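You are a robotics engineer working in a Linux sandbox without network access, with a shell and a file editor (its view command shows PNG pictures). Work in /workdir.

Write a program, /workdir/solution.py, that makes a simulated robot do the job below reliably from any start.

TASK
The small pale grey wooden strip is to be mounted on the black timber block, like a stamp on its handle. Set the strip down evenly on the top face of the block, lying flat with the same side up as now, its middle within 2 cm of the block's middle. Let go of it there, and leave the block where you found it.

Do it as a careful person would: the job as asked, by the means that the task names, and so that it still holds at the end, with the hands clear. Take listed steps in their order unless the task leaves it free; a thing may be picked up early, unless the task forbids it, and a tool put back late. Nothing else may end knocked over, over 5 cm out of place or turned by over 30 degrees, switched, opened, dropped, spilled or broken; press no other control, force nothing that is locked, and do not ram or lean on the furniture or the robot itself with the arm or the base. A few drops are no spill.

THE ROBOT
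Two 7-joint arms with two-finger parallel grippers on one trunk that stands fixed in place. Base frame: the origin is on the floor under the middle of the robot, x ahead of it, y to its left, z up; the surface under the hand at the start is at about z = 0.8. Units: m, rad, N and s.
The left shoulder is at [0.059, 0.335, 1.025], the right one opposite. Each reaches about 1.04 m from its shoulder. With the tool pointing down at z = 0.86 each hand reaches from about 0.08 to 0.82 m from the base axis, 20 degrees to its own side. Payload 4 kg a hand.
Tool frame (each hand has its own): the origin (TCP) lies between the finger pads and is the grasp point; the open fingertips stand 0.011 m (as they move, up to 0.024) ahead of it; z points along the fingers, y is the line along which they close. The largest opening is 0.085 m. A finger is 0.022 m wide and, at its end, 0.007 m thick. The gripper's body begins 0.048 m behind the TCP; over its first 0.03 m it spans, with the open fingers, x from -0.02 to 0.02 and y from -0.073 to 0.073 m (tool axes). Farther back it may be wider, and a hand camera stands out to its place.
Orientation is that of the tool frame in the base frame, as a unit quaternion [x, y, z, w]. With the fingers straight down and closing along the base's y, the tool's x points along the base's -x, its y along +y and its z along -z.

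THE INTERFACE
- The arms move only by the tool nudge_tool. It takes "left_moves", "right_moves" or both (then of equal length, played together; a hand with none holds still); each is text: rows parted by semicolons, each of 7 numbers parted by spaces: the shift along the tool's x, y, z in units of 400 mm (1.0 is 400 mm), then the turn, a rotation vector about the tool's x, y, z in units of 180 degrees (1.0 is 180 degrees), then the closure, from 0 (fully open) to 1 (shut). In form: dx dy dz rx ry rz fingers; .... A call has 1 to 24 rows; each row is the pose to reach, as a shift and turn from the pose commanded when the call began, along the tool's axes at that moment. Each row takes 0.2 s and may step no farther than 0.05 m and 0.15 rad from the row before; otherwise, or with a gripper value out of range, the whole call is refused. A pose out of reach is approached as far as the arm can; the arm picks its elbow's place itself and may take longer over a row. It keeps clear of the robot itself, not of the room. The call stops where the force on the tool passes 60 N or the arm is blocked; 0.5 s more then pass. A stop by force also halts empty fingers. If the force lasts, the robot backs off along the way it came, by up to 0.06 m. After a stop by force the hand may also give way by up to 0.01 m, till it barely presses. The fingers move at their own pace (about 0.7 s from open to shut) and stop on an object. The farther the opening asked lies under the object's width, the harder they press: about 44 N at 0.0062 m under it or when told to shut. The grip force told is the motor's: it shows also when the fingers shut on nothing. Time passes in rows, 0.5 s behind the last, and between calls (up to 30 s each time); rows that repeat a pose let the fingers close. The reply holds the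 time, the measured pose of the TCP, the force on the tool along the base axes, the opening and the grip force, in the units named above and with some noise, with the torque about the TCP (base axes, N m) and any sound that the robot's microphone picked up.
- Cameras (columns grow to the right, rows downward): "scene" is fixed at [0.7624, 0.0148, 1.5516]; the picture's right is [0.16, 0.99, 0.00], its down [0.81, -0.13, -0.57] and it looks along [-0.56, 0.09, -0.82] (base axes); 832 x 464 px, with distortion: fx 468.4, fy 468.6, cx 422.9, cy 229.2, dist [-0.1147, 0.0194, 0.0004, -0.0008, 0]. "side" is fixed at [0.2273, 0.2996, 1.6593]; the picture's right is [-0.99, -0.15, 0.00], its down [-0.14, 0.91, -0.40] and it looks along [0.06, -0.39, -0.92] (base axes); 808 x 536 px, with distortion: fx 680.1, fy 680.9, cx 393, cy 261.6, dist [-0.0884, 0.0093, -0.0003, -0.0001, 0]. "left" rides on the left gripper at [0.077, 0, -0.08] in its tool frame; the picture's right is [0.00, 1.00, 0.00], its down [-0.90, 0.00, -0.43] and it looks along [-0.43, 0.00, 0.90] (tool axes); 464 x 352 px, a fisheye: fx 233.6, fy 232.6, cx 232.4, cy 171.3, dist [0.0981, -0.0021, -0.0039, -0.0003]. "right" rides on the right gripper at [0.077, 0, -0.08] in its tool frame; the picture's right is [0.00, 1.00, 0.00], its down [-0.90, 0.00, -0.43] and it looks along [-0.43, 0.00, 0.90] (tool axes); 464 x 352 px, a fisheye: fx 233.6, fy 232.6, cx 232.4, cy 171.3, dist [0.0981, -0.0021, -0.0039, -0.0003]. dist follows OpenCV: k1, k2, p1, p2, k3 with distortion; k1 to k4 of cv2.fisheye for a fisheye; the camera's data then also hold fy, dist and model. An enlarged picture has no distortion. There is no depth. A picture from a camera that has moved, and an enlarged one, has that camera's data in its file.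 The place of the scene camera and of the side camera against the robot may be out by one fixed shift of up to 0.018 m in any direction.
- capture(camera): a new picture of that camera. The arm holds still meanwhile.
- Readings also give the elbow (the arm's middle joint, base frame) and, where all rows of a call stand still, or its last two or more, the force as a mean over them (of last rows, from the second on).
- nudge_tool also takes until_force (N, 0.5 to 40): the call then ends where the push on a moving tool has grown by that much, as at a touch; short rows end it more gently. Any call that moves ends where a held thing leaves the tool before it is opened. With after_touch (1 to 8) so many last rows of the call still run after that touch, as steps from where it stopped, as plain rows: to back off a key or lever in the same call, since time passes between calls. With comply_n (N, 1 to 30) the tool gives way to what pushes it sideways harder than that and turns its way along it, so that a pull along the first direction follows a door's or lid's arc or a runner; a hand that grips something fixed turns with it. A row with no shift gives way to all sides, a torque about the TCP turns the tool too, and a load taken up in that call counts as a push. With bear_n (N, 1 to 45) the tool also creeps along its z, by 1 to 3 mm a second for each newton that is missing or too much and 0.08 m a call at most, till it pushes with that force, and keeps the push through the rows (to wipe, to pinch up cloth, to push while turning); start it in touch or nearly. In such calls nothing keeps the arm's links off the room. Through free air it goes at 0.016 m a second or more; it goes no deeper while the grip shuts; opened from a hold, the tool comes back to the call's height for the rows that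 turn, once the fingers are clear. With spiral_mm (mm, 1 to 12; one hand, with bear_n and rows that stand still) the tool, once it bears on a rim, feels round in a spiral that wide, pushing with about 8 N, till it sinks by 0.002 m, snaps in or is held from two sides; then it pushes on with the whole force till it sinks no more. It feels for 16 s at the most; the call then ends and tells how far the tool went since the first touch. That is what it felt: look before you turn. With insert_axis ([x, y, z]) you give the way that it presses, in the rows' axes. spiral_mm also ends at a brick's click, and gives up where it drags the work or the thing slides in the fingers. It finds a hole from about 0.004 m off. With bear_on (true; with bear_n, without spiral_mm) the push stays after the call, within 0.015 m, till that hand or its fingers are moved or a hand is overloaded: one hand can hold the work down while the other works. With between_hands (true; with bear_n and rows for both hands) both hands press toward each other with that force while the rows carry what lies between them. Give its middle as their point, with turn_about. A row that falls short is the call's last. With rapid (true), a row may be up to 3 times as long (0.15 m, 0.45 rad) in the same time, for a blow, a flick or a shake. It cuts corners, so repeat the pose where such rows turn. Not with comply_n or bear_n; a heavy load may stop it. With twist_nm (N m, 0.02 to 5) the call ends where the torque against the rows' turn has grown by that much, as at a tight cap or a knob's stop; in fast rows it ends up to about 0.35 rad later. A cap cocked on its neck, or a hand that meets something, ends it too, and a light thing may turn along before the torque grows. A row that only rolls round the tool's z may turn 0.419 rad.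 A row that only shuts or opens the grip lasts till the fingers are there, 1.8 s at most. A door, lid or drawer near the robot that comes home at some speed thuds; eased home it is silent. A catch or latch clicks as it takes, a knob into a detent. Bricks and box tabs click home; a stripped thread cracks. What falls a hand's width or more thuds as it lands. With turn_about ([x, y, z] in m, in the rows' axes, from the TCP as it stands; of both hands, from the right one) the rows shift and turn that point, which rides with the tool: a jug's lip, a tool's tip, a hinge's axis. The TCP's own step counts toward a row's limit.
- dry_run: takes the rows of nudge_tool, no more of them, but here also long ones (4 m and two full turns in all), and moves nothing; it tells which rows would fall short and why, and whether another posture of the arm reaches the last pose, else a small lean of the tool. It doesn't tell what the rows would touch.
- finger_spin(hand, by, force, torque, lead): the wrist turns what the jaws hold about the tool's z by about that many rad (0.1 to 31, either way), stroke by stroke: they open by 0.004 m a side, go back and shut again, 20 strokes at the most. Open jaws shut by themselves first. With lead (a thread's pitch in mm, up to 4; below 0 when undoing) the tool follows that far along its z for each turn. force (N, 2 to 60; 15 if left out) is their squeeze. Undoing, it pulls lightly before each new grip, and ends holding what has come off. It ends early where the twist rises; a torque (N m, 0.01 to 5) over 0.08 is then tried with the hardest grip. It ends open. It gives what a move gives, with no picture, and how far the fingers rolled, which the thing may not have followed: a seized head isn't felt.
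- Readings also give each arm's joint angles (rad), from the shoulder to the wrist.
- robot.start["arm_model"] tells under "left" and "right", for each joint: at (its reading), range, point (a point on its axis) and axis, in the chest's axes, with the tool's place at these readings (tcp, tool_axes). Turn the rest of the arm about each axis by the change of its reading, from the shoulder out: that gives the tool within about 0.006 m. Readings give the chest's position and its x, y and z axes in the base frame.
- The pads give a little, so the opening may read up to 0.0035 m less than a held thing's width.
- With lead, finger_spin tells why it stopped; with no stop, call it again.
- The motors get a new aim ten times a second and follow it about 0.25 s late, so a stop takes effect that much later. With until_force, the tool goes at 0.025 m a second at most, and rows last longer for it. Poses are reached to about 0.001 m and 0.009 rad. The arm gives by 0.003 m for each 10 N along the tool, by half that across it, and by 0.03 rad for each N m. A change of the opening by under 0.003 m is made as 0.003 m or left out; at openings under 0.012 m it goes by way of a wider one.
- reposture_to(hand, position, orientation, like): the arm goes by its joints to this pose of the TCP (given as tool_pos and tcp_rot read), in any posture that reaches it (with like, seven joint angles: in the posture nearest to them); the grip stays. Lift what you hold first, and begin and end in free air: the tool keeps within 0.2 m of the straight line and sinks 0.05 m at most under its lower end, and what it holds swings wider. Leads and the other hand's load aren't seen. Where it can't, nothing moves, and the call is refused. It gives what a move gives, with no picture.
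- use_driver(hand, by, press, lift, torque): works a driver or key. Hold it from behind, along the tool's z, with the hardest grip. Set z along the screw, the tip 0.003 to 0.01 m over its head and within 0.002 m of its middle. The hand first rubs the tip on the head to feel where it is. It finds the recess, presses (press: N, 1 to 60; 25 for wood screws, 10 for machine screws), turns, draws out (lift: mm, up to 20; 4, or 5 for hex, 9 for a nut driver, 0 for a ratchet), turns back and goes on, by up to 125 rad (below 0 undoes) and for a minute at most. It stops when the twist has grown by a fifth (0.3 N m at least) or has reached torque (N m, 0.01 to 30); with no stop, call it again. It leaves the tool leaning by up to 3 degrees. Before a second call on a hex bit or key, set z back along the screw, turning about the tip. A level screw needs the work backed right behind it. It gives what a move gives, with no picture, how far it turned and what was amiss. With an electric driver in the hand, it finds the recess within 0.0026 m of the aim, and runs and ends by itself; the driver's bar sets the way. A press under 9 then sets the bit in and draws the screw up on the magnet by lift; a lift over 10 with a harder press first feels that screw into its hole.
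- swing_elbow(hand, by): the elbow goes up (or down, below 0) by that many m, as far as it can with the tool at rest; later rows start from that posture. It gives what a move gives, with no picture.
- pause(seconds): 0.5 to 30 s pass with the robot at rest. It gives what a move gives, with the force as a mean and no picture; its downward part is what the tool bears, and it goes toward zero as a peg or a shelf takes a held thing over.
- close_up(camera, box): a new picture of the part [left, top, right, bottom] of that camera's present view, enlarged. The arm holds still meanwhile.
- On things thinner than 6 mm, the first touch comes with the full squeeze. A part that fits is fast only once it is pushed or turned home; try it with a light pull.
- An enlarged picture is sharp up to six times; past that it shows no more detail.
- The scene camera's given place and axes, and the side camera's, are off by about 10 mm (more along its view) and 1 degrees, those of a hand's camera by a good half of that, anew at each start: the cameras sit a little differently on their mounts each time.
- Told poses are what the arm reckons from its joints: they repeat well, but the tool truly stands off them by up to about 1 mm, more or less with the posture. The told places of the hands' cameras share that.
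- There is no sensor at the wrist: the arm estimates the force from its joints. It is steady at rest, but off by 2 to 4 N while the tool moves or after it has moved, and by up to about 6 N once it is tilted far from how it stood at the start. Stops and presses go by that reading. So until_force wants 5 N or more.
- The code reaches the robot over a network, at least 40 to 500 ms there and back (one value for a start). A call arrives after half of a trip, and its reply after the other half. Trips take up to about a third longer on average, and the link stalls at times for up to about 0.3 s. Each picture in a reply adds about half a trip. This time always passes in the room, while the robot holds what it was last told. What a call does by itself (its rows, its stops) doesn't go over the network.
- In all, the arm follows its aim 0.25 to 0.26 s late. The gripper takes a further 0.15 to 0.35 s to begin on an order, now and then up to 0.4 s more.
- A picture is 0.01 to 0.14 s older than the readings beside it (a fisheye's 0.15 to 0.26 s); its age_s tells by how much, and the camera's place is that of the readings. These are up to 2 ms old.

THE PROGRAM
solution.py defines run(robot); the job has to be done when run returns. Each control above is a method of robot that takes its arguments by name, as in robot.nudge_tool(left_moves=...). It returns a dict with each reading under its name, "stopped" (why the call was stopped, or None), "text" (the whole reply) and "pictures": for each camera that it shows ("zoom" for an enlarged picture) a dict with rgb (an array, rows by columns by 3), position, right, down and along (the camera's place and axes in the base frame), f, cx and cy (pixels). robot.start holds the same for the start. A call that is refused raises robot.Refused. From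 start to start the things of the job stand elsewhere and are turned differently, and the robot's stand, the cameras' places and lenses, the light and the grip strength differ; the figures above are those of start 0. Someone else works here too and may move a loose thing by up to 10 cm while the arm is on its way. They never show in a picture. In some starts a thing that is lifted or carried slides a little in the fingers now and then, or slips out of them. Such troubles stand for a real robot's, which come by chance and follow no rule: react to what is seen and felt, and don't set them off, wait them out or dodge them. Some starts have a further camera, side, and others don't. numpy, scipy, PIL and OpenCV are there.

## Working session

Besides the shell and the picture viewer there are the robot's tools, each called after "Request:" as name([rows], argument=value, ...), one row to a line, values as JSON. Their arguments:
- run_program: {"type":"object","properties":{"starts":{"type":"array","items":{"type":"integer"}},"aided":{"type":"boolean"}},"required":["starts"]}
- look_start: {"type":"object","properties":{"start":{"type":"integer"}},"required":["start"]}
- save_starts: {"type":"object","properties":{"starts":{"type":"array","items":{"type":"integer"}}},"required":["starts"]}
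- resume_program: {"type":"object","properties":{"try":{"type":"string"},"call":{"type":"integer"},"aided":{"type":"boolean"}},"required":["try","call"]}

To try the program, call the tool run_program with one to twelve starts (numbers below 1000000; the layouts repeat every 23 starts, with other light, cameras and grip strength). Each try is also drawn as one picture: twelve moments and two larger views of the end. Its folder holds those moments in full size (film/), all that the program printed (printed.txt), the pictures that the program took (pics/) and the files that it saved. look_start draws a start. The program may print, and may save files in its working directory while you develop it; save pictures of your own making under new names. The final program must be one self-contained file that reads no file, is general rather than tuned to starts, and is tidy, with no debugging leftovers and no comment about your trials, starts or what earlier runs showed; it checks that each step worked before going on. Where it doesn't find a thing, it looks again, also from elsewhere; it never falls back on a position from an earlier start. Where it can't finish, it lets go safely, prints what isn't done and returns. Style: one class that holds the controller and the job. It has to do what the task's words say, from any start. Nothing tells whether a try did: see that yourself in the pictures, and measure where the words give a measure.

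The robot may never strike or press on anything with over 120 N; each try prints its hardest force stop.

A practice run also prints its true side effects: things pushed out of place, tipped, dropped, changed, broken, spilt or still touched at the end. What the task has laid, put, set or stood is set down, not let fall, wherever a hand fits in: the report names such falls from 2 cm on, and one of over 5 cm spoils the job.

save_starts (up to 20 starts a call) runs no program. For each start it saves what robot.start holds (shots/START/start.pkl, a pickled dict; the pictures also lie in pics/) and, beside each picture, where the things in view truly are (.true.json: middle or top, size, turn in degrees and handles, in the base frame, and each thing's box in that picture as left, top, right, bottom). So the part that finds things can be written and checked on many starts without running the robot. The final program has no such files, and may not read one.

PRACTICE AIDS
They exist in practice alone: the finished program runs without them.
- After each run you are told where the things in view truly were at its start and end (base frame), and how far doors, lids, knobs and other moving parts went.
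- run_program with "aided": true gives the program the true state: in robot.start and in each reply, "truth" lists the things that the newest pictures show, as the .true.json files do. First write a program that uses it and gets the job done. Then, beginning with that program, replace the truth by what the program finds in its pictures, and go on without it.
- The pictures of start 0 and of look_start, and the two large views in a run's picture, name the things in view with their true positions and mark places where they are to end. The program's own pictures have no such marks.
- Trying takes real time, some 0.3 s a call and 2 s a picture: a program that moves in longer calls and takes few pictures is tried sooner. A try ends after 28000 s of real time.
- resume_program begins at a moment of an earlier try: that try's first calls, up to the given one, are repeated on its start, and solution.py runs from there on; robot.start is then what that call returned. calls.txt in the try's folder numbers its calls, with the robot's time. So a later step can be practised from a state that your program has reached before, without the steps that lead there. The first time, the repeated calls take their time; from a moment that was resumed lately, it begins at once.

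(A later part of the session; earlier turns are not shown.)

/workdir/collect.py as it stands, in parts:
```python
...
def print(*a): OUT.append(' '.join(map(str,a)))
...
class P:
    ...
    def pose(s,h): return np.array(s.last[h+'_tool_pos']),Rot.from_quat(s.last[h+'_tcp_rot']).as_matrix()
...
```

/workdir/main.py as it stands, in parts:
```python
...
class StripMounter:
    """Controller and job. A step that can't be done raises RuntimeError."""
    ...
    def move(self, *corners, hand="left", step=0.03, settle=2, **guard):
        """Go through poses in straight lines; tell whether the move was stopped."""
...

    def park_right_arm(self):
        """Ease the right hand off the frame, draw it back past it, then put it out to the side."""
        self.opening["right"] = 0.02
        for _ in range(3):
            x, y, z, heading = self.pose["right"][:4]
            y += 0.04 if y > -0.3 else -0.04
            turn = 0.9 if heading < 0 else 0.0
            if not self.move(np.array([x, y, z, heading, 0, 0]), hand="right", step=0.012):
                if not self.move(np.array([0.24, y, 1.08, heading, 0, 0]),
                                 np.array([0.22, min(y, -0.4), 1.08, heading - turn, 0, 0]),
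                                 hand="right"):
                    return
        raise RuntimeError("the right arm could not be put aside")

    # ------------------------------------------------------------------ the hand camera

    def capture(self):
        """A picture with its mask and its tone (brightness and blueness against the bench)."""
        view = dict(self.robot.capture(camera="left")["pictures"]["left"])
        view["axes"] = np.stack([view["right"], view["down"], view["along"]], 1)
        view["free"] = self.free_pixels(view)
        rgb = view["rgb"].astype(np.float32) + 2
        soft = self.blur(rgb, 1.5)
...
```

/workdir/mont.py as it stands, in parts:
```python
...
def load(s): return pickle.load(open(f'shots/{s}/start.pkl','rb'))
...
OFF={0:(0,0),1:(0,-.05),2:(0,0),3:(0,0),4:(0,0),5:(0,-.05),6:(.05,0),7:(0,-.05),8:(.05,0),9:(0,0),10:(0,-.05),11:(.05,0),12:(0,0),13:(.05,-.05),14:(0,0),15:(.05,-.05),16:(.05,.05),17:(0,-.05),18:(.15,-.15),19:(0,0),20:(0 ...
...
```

```bash
cd /workdir && python - <<'E'
import pickle,glob,numpy as np
from mont import OFF
rows=[]
for f in glob.glob('shots/1???/start.pkl'):
    s=pickle.load(open(f,'rb')); n=int(f.split('/')[1])
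    rows.append((n%23,n,OFF[n%23][1],np.round(s['right_tool_pos'],2).tolist(),np.round(s['right_elbow'][:2],2).tolist(),np.round(s['right_joint angles'],1)[[0,1,2,6]].tolist(),'L',np.round(s['left_tool_pos'],2).tolist(),np.round(s['left_joint angles'],1)[[0,1,2,6]].tolist()))
for r in sorted(rows): print(*[str(x).replace(' ','') for x in r])
E
```

```text
1 1013 -0.05 [0.48,-0.43,1.09] [0.23,-0.24] [0.5,0.5,1.3,-2.5] L [0.54,0.05,1.07] [0.4,0.6,-0.4,2.5]
1 1036 -0.05 [0.5,-0.45,1.05] [0.25,-0.26] [0.4,0.5,1.1,-2.5] L [0.38,0.0,1.0] [0.8,0.4,-0.1,2.3]
1 1059 -0.05 [0.49,-0.5,0.99] [0.25,-0.31] [0.1,0.5,0.8,-2.5] L [0.38,0.01,1.02] [0.9,0.3,0.1,2.4]
1 1082 -0.05 [0.37,-0.28,1.03] [0.18,-0.52] [2.1,-0.6,1.3,2.2] L [0.54,0.06,1.07] [0.3,0.6,-0.4,2.5]
1 1105 -0.05 [0.43,-0.45,1.06] [0.16,-0.3] [0.3,0.2,0.9,-2.6] L [0.46,0.07,1.03] [0.1,0.5,-0.7,2.3]
6 1018 0 [0.42,-0.18,1.1] [0.18,-0.39] [-0.4,0.3,-1.1,2.4] L [0.49,0.24,1.01] [-0.2,0.4,-0.6,2.7]
6 1041 0 [0.43,-0.16,1.08] [0.18,-0.35] [-0.1,0.3,-0.8,2.5] L [0.43,0.16,1.06] [-0.1,0.3,-0.7,2.5]
7 1019 -0.05 [0.53,-0.14,1.03] [0.28,-0.34] [0.0,0.6,-0.7,2.5] L [0.5,0.22,1.01] [-0.2,0.5,-0.7,2.6]
8 1020 0 [0.4,-0.23,1.1] [0.15,-0.43] [-0.8,0.3,-1.4,2.5] L [0.5,0.2,1.05] [-0.2,0.5,-0.8,2.6]
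8 1043 0 [0.4,-0.22,1.1] [0.19,-0.46] [-0.7,0.5,-1.5,2.3] L [0.5,0.2,1.04] [-0.2,0.5,-0.7,2.6]
8 1066 0 [0.42,-0.2,1.07] [0.16,-0.37] [-0.3,0.3,-0.9,2.6] L [0.51,0.18,1.0] [-0.1,0.5,-0.7,2.5]
8 1089 0 [0.4,-0.22,1.1] [0.16,-0.43] [-0.7,0.3,-1.4,2.5] L [0.44,0.13,1.06] [0.1,0.3,-0.5,2.5]
8 1112 0 [0.43,-0.16,1.1] [0.18,-0.34] [-0.0,0.3,-0.6,2.5] L [0.49,0.23,1.05] [-0.1,0.4,-0.4,2.8]
11 1023 0 [0.43,-0.16,1.1] [0.18,-0.34] [-0.0,0.3,-0.6,2.5] L [0.48,0.25,1.07] [-0.1,0.3,-0.4,2.9]
11 1046 0 [0.43,-0.16,1.07] [0.18,-0.35] [-0.1,0.3,-0.8,2.5] L [0.4,0.22,1.09] [-0.7,0.5,-1.5,2.3]
13 1025 -0.05 [0.42,-0.19,1.1] [0.17,-0.38] [-0.4,0.3,-1.0,2.5] L [0.42,0.18,1.09] [0.1,0.2,-0.4,2.6]
13 1048 -0.05 [0.43,-0.15,1.1] [0.18,-0.34] [-0.0,0.3,-0.6,2.5] L [0.5,0.21,1.01] [-0.2,0.5,-0.7,2.6]
15 1027 -0.05 [0.42,-0.19,1.1] [0.18,-0.4] [-0.4,0.3,-1.1,2.5] L [0.44,0.13,1.06] [0.2,0.3,-0.5,2.5]
15 1050 -0.05 [0.42,-0.18,1.08] [0.17,-0.37] [-0.2,0.3,-0.9,2.5] L [0.42,0.18,1.08] [-0.1,0.2,-0.6,2.6]
15 1073 -0.05 [0.43,-0.17,1.08] [0.18,-0.36] [-0.2,0.3,-0.8,2.5] L [0.42,0.19,1.08] [0.1,0.2,-0.4,2.7]
16 1028 0.05 [0.36,-0.12,1.07] [0.13,-0.32] [0.2,0.2,-0.5,2.4] L [0.48,0.26,1.07] [-0.1,0.3,-0.4,2.8]
16 1051 0.05 [0.43,-0.17,1.1] [0.17,-0.35] [-0.1,0.3,-0.7,2.6] L [0.49,0.23,1.02] [-0.1,0.4,-0.5,2.7]
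16 1074 0.05 [0.44,-0.13,1.1] [0.19,-0.32] [0.1,0.3,-0.5,2.5] L [0.48,0.25,1.02] [-0.3,0.4,-0.8,2.7]
16 1097 0.05 [0.43,-0.17,1.1] [0.17,-0.35] [-0.1,0.3,-0.7,2.6] L [0.49,0.23,1.07] [-0.0,0.3,-0.4,2.8]
16 1120 0.05 [0.44,-0.12,1.09] [0.2,-0.32] [0.1,0.3,-0.6,2.5] L [0.43,0.17,1.07] [-0.3,0.4,-1.0,2.4]
17 1029 -0.05 [0.44,-0.53,1.06] [0.19,-0.34] [-0.0,0.3,0.7,-2.5] L [0.54,0.01,1.07] [0.6,0.7,-0.1,2.5]
17 1052 -0.05 [0.41,-0.51,1.09] [0.15,-0.34] [0.0,0.2,0.6,-2.5] L [0.38,0.03,1.01] [0.4,0.4,-0.5,2.2]
17 1075 -0.05 [0.44,-0.46,1.1] [0.17,-0.3] [0.3,0.3,0.9,-2.6] L [0.38,0.02,1.0] [0.7,0.4,-0.1,2.3]
17 1098 -0.05 [0.46,-0.55,1.03] [0.22,-0.36] [-0.1,0.4,0.6,-2.4] L [0.37,0.02,1.02] [0.9,0.3,0.1,2.4]
18 1030 -0.15 [0.51,-0.46,1.07] [0.26,-0.27] [0.3,0.5,1.0,-2.5] L [0.54,-0.04,1.08] [0.6,0.8,-0.1,2.4]
18 1053 -0.15 [0.49,-0.43,1.07] [0.23,-0.24] [0.5,0.5,1.2,-2.5] L [0.54,0.04,1.08] [0.4,0.6,-0.3,2.5]
18 1076 -0.15 [0.42,-0.44,1.04] [0.21,-0.22] [0.7,0.4,1.5,-2.3] L [0.38,0.0,0.99] [0.7,0.4,-0.1,2.3]
18 1099 -0.15 [0.48,-0.42,1.1] [0.22,-0.24] [0.5,0.4,1.2,-2.5] L [0.54,0.04,1.07] [0.4,0.6,-0.3,2.5]
18 1122 -0.15 [0.48,-0.58,1.02] [0.25,-0.38] [-0.2,0.5,0.5,-2.4] L [0.54,0.01,1.06] [0.4,0.7,-0.6,2.4]
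20 1032 -0.05 [0.43,-0.17,1.07] [0.18,-0.36] [-0.2,0.3,-0.8,2.5] L [0.49,0.23,1.04] [-0.1,0.4,-0.4,2.8]
22 1034 0.05 [0.36,-0.12,1.1] [0.12,-0.32] [0.2,0.1,-0.5,2.5] L [0.44,0.31,1.05] [-0.9,0.7,-1.6,2.4]
22 1057 0.05 [0.45,-0.09,1.06] [0.22,-0.29] [0.3,0.4,-0.4,2.4] L [0.49,0.24,1.08] [-0.3,0.4,-0.8,2.7]
22 1080 0.05 [0.36,-0.11,1.05] [0.13,-0.32] [0.2,0.2,-0.5,2.4] L [0.48,0.26,1.09] [-0.6,0.5,-1.1,2.6]
22 1103 0.05 [0.45,-0.1,1.08] [0.21,-0.29] [0.3,0.4,-0.4,2.5] L [0.52,0.35,1.01] [0.6,0.5,1.1,-2.7]
22 1126 0.05 [0.36,-0.11,1.07] [0.13,-0.32] [0.2,0.2,-0.5,2.4] L [0.48,0.26,0.99] [-0.2,0.4,-0.5,2.8]
```

```bash
cd /workdir && cat > park_tail.py <<'E'


def run(robot):
    m = StripMounter(robot)
    def show(tag):
        r = m.reply
        print(tag, r['clock'], np.round(r['right_tool_pos'], 2), 'elbow', np.round(r['right_elbow'], 3), np.round(r['right_joint angles'], 1), (r.get('stopped') or '')[:80])
    show('start')
    m.opening['right'] = 0.02
    x, y, z, heading = m.pose['right'][:4]
    y += 0.04 if y > -0.3 else -0.04
    turn = 0.9 if heading < 0 else 0.0
    m.move(np.array([x, y, z, heading, 0, 0]), hand='right', step=0.012); show('eased')
    m.reply = robot.swing_elbow(hand='right', by=0.1); show('swung')
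    print([l for l in m.reply['text'].split('\n') if ':' not in l[:22]])
    for c in ([0.24, y, 1.08, heading, 0, 0], [0.22, min(y, -0.4), 1.08, heading - turn, 0, 0]):
        for p in np.linspace(m.pose['right'], c, 3)[1:]:
            m.move(p, hand='right', settle=0); show('stage')
E
cat main.py park_tail.py > solution.py
```

```text
(no output)
```

Request:
run_program(starts=[77,1043,1082])

```text
start 77: the program ran to its end; ended at 10 s after 6 calls; force stops 0; side effects: none; picture: runs/027_start77/film.png
truly, at the start (base frame, m): wooden packer middle [0.369, -0.032, 0.808], turned 90.0 degrees; timber offcut middle [0.531, -0.005, 0.818], turned 23.0 degrees; nut driver middle [0.528, 0.172, 0.816], turned 94.0 degrees; gauge coupler first cam lever middle [0.509, 0.391, 0.818], turned to 0.0 degrees (shut 0.0, open 125.0); gauge coupler second cam lever middle [0.56, 0.393, 0.818], turned to 0.0 degrees (shut 0.0, open 125.0); pump outlet clamp screw middle [0.634, -0.006, 0.855], turned to 630.0 degrees (shut 0.0, open 720.0); gauge coupler middle [0.532, 0.44, 0.827], turned -177.0 degrees; test valve lever middle [0.516, 0.465, 0.845], turned to 0.0 degrees (shut 0.0, open 90.0); inlet hose middle [0.803, 0.208, 0.819]; strainer hose clamp screw middle [0.787, 0.364, 0.842], turned to 630.0 degrees (shut 0.0, open 720.0); spare clamp screw middle [0.61, 0.496, 0.809], turned to 0.0 degrees (shut 0.0, open 720.0); hose clamp middle [0.671, 0.467, 0.809], turned 100.0 degrees; spare clamp screw middle [0.657, 0.479, 0.809], turned to 0.0 degrees (shut 0.0, open 720.0); hose clamp middle [0.622, 0.51, 0.809], turned -170.0 degrees; strainer bowl middle [0.778, 0.455, 0.875], turned 90.0 degrees; clamp tray middle [0.65,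 0.515, 0.815], turned 90.0 degrees
truly, at the end (base frame, m): wooden packer middle [0.369, -0.032, 0.808], turned 90.0 degrees; timber offcut middle [0.531, -0.005, 0.818], turned 23.0 degrees; nut driver middle [0.528, 0.172, 0.816], turned 94.0 degrees; gauge coupler first cam lever middle [0.509, 0.391, 0.818], turned to 0.0 degrees (shut 0.0, open 125.0); gauge coupler second cam lever middle [0.56, 0.393, 0.818], turned to 0.0 degrees (shut 0.0, open 125.0); pump outlet clamp screw middle [0.634, -0.006, 0.855], turned to 630.0 degrees (shut 0.0, open 720.0); gauge coupler middle [0.532, 0.44, 0.827], turned -177.0 degrees; test valve lever middle [0.516, 0.465, 0.845], turned to 0.0 degrees (shut 0.0, open 90.0); inlet hose middle [0.803, 0.208, 0.819]; strainer hose clamp screw middle [0.787, 0.364, 0.842], turned to 630.0 degrees (shut 0.0, open 720.0); spare clamp screw middle [0.61, 0.496, 0.809], turned to 0.0 degrees (shut 0.0, open 720.0); hose clamp middle [0.671, 0.467, 0.809], turned 100.0 degrees; spare clamp screw middle [0.657, 0.479, 0.809], turned to 0.0 degrees (shut 0.0, open 720.0); hose clamp middle [0.622, 0.51, 0.809], turned -170.0 degrees; strainer bowl middle [0.778, 0.455, 0.875], turned 90.0 degrees; clamp tray middle [0.65, 0.515, 0.815], turned 90.0 degrees
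truly, parts that move: gauge coupler first cam lever turns from 0 (shut) to 125 (open) degrees: 0 at the start, 0 to 0 on the way, 0 at the end; gauge coupler second cam lever turns from 0 (shut) to 125 (open) degrees: 0 at the start, 0 to 0 on the way, 0 at the end; pump outlet clamp screw turns from 0 (shut) to 720 (open) degrees: 630 at the start, 630 to 630 on the way, 630 at the end; test valve lever turns from 0 (shut) to 90 (open) degrees: 0 at the start, 0 to 0 on the way, 0 at the end; strainer hose clamp screw turns from 0 (shut) to 720 (open) degrees: 630 at the start, 630 to 630 on the way, 630 at the end; spare clamp screw turns from 0 (shut) to 720 (open) degrees: 0 at the start, 0 to 0 on the way, 0 at the end; spare clamp screw turns from 0 (shut) to 720 (open) degrees: 0 at the start, 0 to 0 on the way, 0 at the end
start 0.0 [ 0.4  -0.22  1.1 ] elbow [ 0.162 -0.419  1.423] [-0.6  0.3 -1.3  1.5  0.3  1.5  2.5] 
eased 1.9 [ 0.4  -0.18  1.1 ] elbow [ 0.187 -0.405  1.419] [-0.5  0.4 -1.3  1.5  0.4  1.5  2.4] 
swung 3.6 [ 0.4  -0.18  1.1 ] elbow [ 0.152 -0.365  1.434] [-0.3  0.2 -0.9  1.5  0.2  1.5  2.5] 
['right hand out of reach, approached as far as the arm can: row 1']
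stage 4.9 [ 0.32 -0.18  1.09] elbow [ 0.052 -0.335  1.446] [-0.4 -0.  -0.9  1.7  0.   1.4  2.6] 
stage 6.2 [ 0.24 -0.18  1.08] elbow [-0.052 -0.294  1.429] [-0.4 -0.3 -0.8  1.9 -0.2  1.4  2.8] 
stage 7.7 [ 0.23 -0.29  1.08] elbow [-0.08  -0.259  1.415] [-0.5 -0.4 -0.4  2.  -0.2  1.5  2.8] 
stage 9.5 [ 0.22 -0.4   1.08] elbow [-0.052 -0.247  1.422] [-0.7 -0.3 -0.2  2.  -0.1  1.5  2.8]

start 1043: the program ran to its end; ended at 11 s after 6 calls; force stops 0; side effects: none; picture: runs/027_start1043/film.png
truly, at the start (base frame, m): wooden packer middle [0.369, -0.032, 0.808], turned 90.0 degrees; timber offcut middle [0.531, -0.005, 0.818], turned 23.0 degrees; nut driver middle [0.528, 0.172, 0.816], turned 94.0 degrees; gauge coupler first cam lever middle [0.509, 0.391, 0.818], turned to 0.0 degrees (shut 0.0, open 125.0); gauge coupler second cam lever middle [0.56, 0.393, 0.818], turned to 0.0 degrees (shut 0.0, open 125.0); pump outlet clamp screw middle [0.634, -0.006, 0.855], turned to 630.0 degrees (shut 0.0, open 720.0); gauge coupler middle [0.532, 0.44, 0.827], turned -177.0 degrees; test valve lever middle [0.516, 0.465, 0.845], turned to 0.0 degrees (shut 0.0, open 90.0); inlet hose middle [0.803, 0.208, 0.819]; pump inlet clamp screw middle [0.795, 0.052, 0.843], turned to 630.0 degrees (shut 0.0, open 720.0); spare clamp screw middle [0.61, 0.496, 0.809], turned to 0.0 degrees (shut 0.0, open 720.0); hose clamp middle [0.671, 0.467, 0.809], turned 100.0 degrees; spare clamp screw middle [0.657, 0.479, 0.809], turned to 0.0 degrees (shut 0.0, open 720.0); hose clamp middle [0.622, 0.51, 0.809], turned -170.0 degrees; strainer bowl middle [0.778, 0.455, 0.875], turned 90.0 degrees; clamp tray middle [0.65, 0.515, 0.815], turned 90.0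 degrees
truly, at the end (base frame, m): wooden packer middle [0.369, -0.032, 0.808], turned 90.0 degrees; timber offcut middle [0.531, -0.005, 0.818], turned 23.0 degrees; nut driver middle [0.528, 0.172, 0.816], turned 94.0 degrees; gauge coupler first cam lever middle [0.509, 0.391, 0.818], turned to 0.0 degrees (shut 0.0, open 125.0); gauge coupler second cam lever middle [0.56, 0.393, 0.818], turned to 0.0 degrees (shut 0.0, open 125.0); pump outlet clamp screw middle [0.634, -0.006, 0.855], turned to 630.0 degrees (shut 0.0, open 720.0); gauge coupler middle [0.532, 0.44, 0.827], turned -177.0 degrees; test valve lever middle [0.516, 0.465, 0.845], turned to 0.0 degrees (shut 0.0, open 90.0); inlet hose middle [0.803, 0.208, 0.819]; pump inlet clamp screw middle [0.795, 0.052, 0.843], turned to 630.0 degrees (shut 0.0, open 720.0); spare clamp screw middle [0.61, 0.496, 0.809], turned to 0.0 degrees (shut 0.0, open 720.0); hose clamp middle [0.671, 0.467, 0.809], turned 100.0 degrees; spare clamp screw middle [0.657, 0.479, 0.809], turned to 0.0 degrees (shut 0.0, open 720.0); hose clamp middle [0.622, 0.51, 0.809], turned -170.0 degrees; strainer bowl middle [0.778, 0.455, 0.875], turned 90.0 degrees; clamp tray middle [0.65, 0.515, 0.815], turned 90.0 degrees
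truly, parts that move: gauge coupler first cam lever turns from 0 (shut) to 125 (open) degrees: 0 at the start, 0 to 0 on the way, 0 at the end; gauge coupler second cam lever turns from 0 (shut) to 125 (open) degrees: 0 at the start, 0 to 0 on the way, 0 at the end; pump outlet clamp screw turns from 0 (shut) to 720 (open) degrees: 630 at the start, 630 to 630 on the way, 630 at the end; test valve lever turns from 0 (shut) to 90 (open) degrees: 0 at the start, 0 to 0 on the way, 0 at the end; pump inlet clamp screw turns from 0 (shut) to 720 (open) degrees: 630 at the start, 630 to 630 on the way, 630 at the end; spare clamp screw turns from 0 (shut) to 720 (open) degrees: 0 at the start, 0 to 0 on the way, 0 at the end; spare clamp screw turns from 0 (shut) to 720 (open) degrees: 0 at the start, 0 to 0 on the way, 0 at the end
start 0.0 [ 0.4  -0.22  1.1 ] elbow [ 0.192 -0.458  1.404] [-0.7  0.5 -1.5  1.5  0.5  1.6  2.3] 
eased 1.9 [ 0.4  -0.18  1.1 ] elbow [ 0.213 -0.434  1.403] [-0.5  0.5 -1.5  1.5  0.5  1.6  2.2] 
swung 4.3 [ 0.4  -0.18  1.1 ] elbow [ 0.137 -0.351  1.438] [-0.2  0.2 -0.7  1.5  0.1  1.5  2.6] 
['right hand out of reach, approached as far as the arm can: row 1']
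stage 5.7 [ 0.32 -0.18  1.09] elbow [ 0.048 -0.334  1.445] [-0.2 -0.  -0.7  1.7 -0.   1.4  2.7] 
stage 7.1 [ 0.24 -0.18  1.08] elbow [-0.044 -0.314  1.432] [-0.2 -0.2 -0.7  1.9 -0.1  1.4  2.7] 
stage 8.8 [ 0.23 -0.29  1.08] elbow [-0.081 -0.287  1.419] [-0.3 -0.4 -0.3  2.  -0.1  1.5  2.7] 
stage 10.6 [ 0.22 -0.4   1.08] elbow [-0.061 -0.266  1.423] [-0.5 -0.3 -0.1  2.  -0.   1.5  2.7]

start 1082: the program ran to its end; ended at 11 s after 6 calls; force stops 0; side effects: none; picture: runs/027_start1082/film.png
truly, at the start (base frame, m): wooden packer middle [0.317, -0.1, 0.808], turned 90.0 degrees; timber offcut middle [0.568, -0.202, 0.818], turned -130.0 degrees; pump outlet clamp screw middle [0.584, -0.056, 0.855], turned to 630.0 degrees (shut 0.0, open 720.0); nut driver middle [0.478, 0.122, 0.816], turned 94.0 degrees; pump inlet clamp screw middle [0.745, 0.002, 0.843], turned to 630.0 degrees (shut 0.0, open 720.0); inlet hose middle [0.753, 0.158, 0.819]; outlet hose middle [0.697, -0.152, 0.85]; gauge coupler second cam lever middle [0.51, 0.343, 0.818], turned to 0.0 degrees (shut 0.0, open 125.0); pump wire middle [0.691, -0.182, 0.824]; gauge coupler first cam lever middle [0.459, 0.341, 0.818], turned to 0.0 degrees (shut 0.0, open 125.0); strainer hose clamp screw middle [0.737, 0.314, 0.842], turned to 630.0 degrees (shut 0.0, open 720.0); gauge coupler middle [0.482, 0.39, 0.827], turned -177.0 degrees; test valve lever middle [0.466, 0.415, 0.845], turned to 0.0 degrees (shut 0.0, open 90.0); strainer bowl middle [0.728, 0.405, 0.875], turned 90.0 degrees; hose clamp middle [0.621, 0.417, 0.809], turned 100.0 degrees
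truly, at the end (base frame, m): wooden packer middle [0.317, -0.1, 0.808], turned 90.0 degrees; timber offcut middle [0.568, -0.202, 0.818], turned -130.0 degrees; pump outlet clamp screw middle [0.584, -0.056, 0.855], turned to 630.0 degrees (shut 0.0, open 720.0); nut driver middle [0.478, 0.122, 0.816], turned 94.0 degrees; pump inlet clamp screw middle [0.745, 0.002, 0.843], turned to 630.0 degrees (shut 0.0, open 720.0); inlet hose middle [0.753, 0.158, 0.819]; outlet hose middle [0.697, -0.152, 0.85]; gauge coupler second cam lever middle [0.51, 0.343, 0.818], turned to 0.0 degrees (shut 0.0, open 125.0); pump wire middle [0.691, -0.182, 0.824]; gauge coupler first cam lever middle [0.459, 0.341, 0.818], turned to 0.0 degrees (shut 0.0, open 125.0); strainer hose clamp screw middle [0.737, 0.314, 0.842], turned to 630.0 degrees (shut 0.0, open 720.0); gauge coupler middle [0.482, 0.39, 0.827], turned -177.0 degrees; test valve lever middle [0.466, 0.415, 0.845], turned to 0.0 degrees (shut 0.0, open 90.0); strainer bowl middle [0.728, 0.405, 0.875], turned 90.0 degrees; hose clamp middle [0.621, 0.417, 0.809], turned 100.0 degrees
truly, parts that move: pump outlet clamp screw turns from 0 (shut) to 720 (open) degrees: 630 at the start, 630 to 630 on the way, 630 at the end; pump inlet clamp screw turns from 0 (shut) to 720 (open) degrees: 630 at the start, 630 to 630 on the way, 630 at the end; gauge coupler second cam lever turns from 0 (shut) to 125 (open) degrees: 0 at the start, 0 to 0 on the way, 0 at the end; gauge coupler first cam lever turns from 0 (shut) to 125 (open) degrees: 0 at the start, 0 to 0 on the way, 0 at the end; strainer hose clamp screw turns from 0 (shut) to 720 (open) degrees: 630 at the start, 630 to 630 on the way, 630 at the end; test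 valve lever turns from 0 (shut) to 90 (open) degrees: 0 at the start, 0 to 0 on the way, 0 at the end
start 0.0 [ 0.37 -0.28  1.03] elbow [ 0.177 -0.524  1.38 ] [ 2.1 -0.6  1.3  1.9  0.6  1.4  2.2] 
eased 1.9 [ 0.37 -0.24  1.03] elbow [ 0.193 -0.493  1.389] [ 2.2 -0.5  1.4  1.9  0.5  1.4  2.2] 
swung 4.7 [ 0.37 -0.24  1.03] elbow [ 0.09  -0.34   1.445] [ 2.3 -0.1  2.   1.9  0.1  1.2  2.8] 
['right hand out of reach, approached as far as the arm can: row 1']
stage 6.2 [ 0.3  -0.24  1.06] elbow [-0.002 -0.268  1.437] [ 2.5  0.2  2.4  1.9 -0.1  1.3  3.1] 
stage 7.8 [ 0.24 -0.24  1.08] elbow [-0.07  -0.269  1.421] [ 2.8  0.3  2.7  2.  -0.1  1.5  3.1] 
stage 9.5 [ 0.23 -0.32  1.08] elbow [-0.073 -0.24   1.414] [ 2.7  0.4  2.9  2.  -0.1  1.5  3. ] 
stage 11.2 [ 0.22 -0.4   1.08] elbow [-0.034 -0.218  1.42 ] [ 2.4  0.4  3.   2.  -0.   1.5  2.9]
```

```bash
cd /workdir && python - <<'E'
s=open('main.py').read()
a=s.index('    def park_right_arm'); b=s.index('    # ------------------------------------------------------------------ the hand camera')
new='''    def park_right_arm(self):
        """Ease the right hand off the frame, draw it back past it, then put it out to the side.

        The elbow is raised first, so that it doesn't swing out against the wall on that side.
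        """
        self.opening["right"] = 0.02
        for _ in range(3):
            x, y, z, heading = self.pose["right"][:4]
            if x > 0.3:
                y += 0.04 if y > -0.3 else -np.clip(y + 0.5, 0, 0.04)
                if self.move(np.array([x, y, z, heading, 0, 0]), hand="right", step=0.012):
                    continue
            self.reply = self.robot.swing_elbow(hand="right", by=0.1)
            parked = np.array([0.22, min(y, -0.4), 1.08, -4.04 if heading < 0 else heading, 0, 0])
            if not self.move(np.array([0.24, y, 1.08, heading, 0, 0]), parked, hand="right"):
                return
        if self.pose["right"][0] > 0.3:
            raise RuntimeError("the right arm could not be put aside")

'''
open('main.py','w').write(s[:a]+new+s[b:])
E
awk 'length>100{print FILENAME": "FNR": "length}' main.py
cat > park_tail.py <<'E'


def run(robot):
    out = []
    m = StripMounter(robot)
    mv = m.move
    def show(tag):
        r = m.reply
        out.append(f"{tag} {np.round(r['right_tool_pos'], 2)} e{np.round(r['right_elbow'][:2], 2)} {(r.get('stopped') or '')[:80]}")
    def move(*a, **k):
        show('pre'); r = mv(*a, **k); show('post'); return r
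    m.move = move
    m.park_right_arm()
    print(' | '.join(out), np.round(m.reply['right_joint angles'], 1))
E
cat main.py park_tail.py > solution.py
```

```text
(no output)
```

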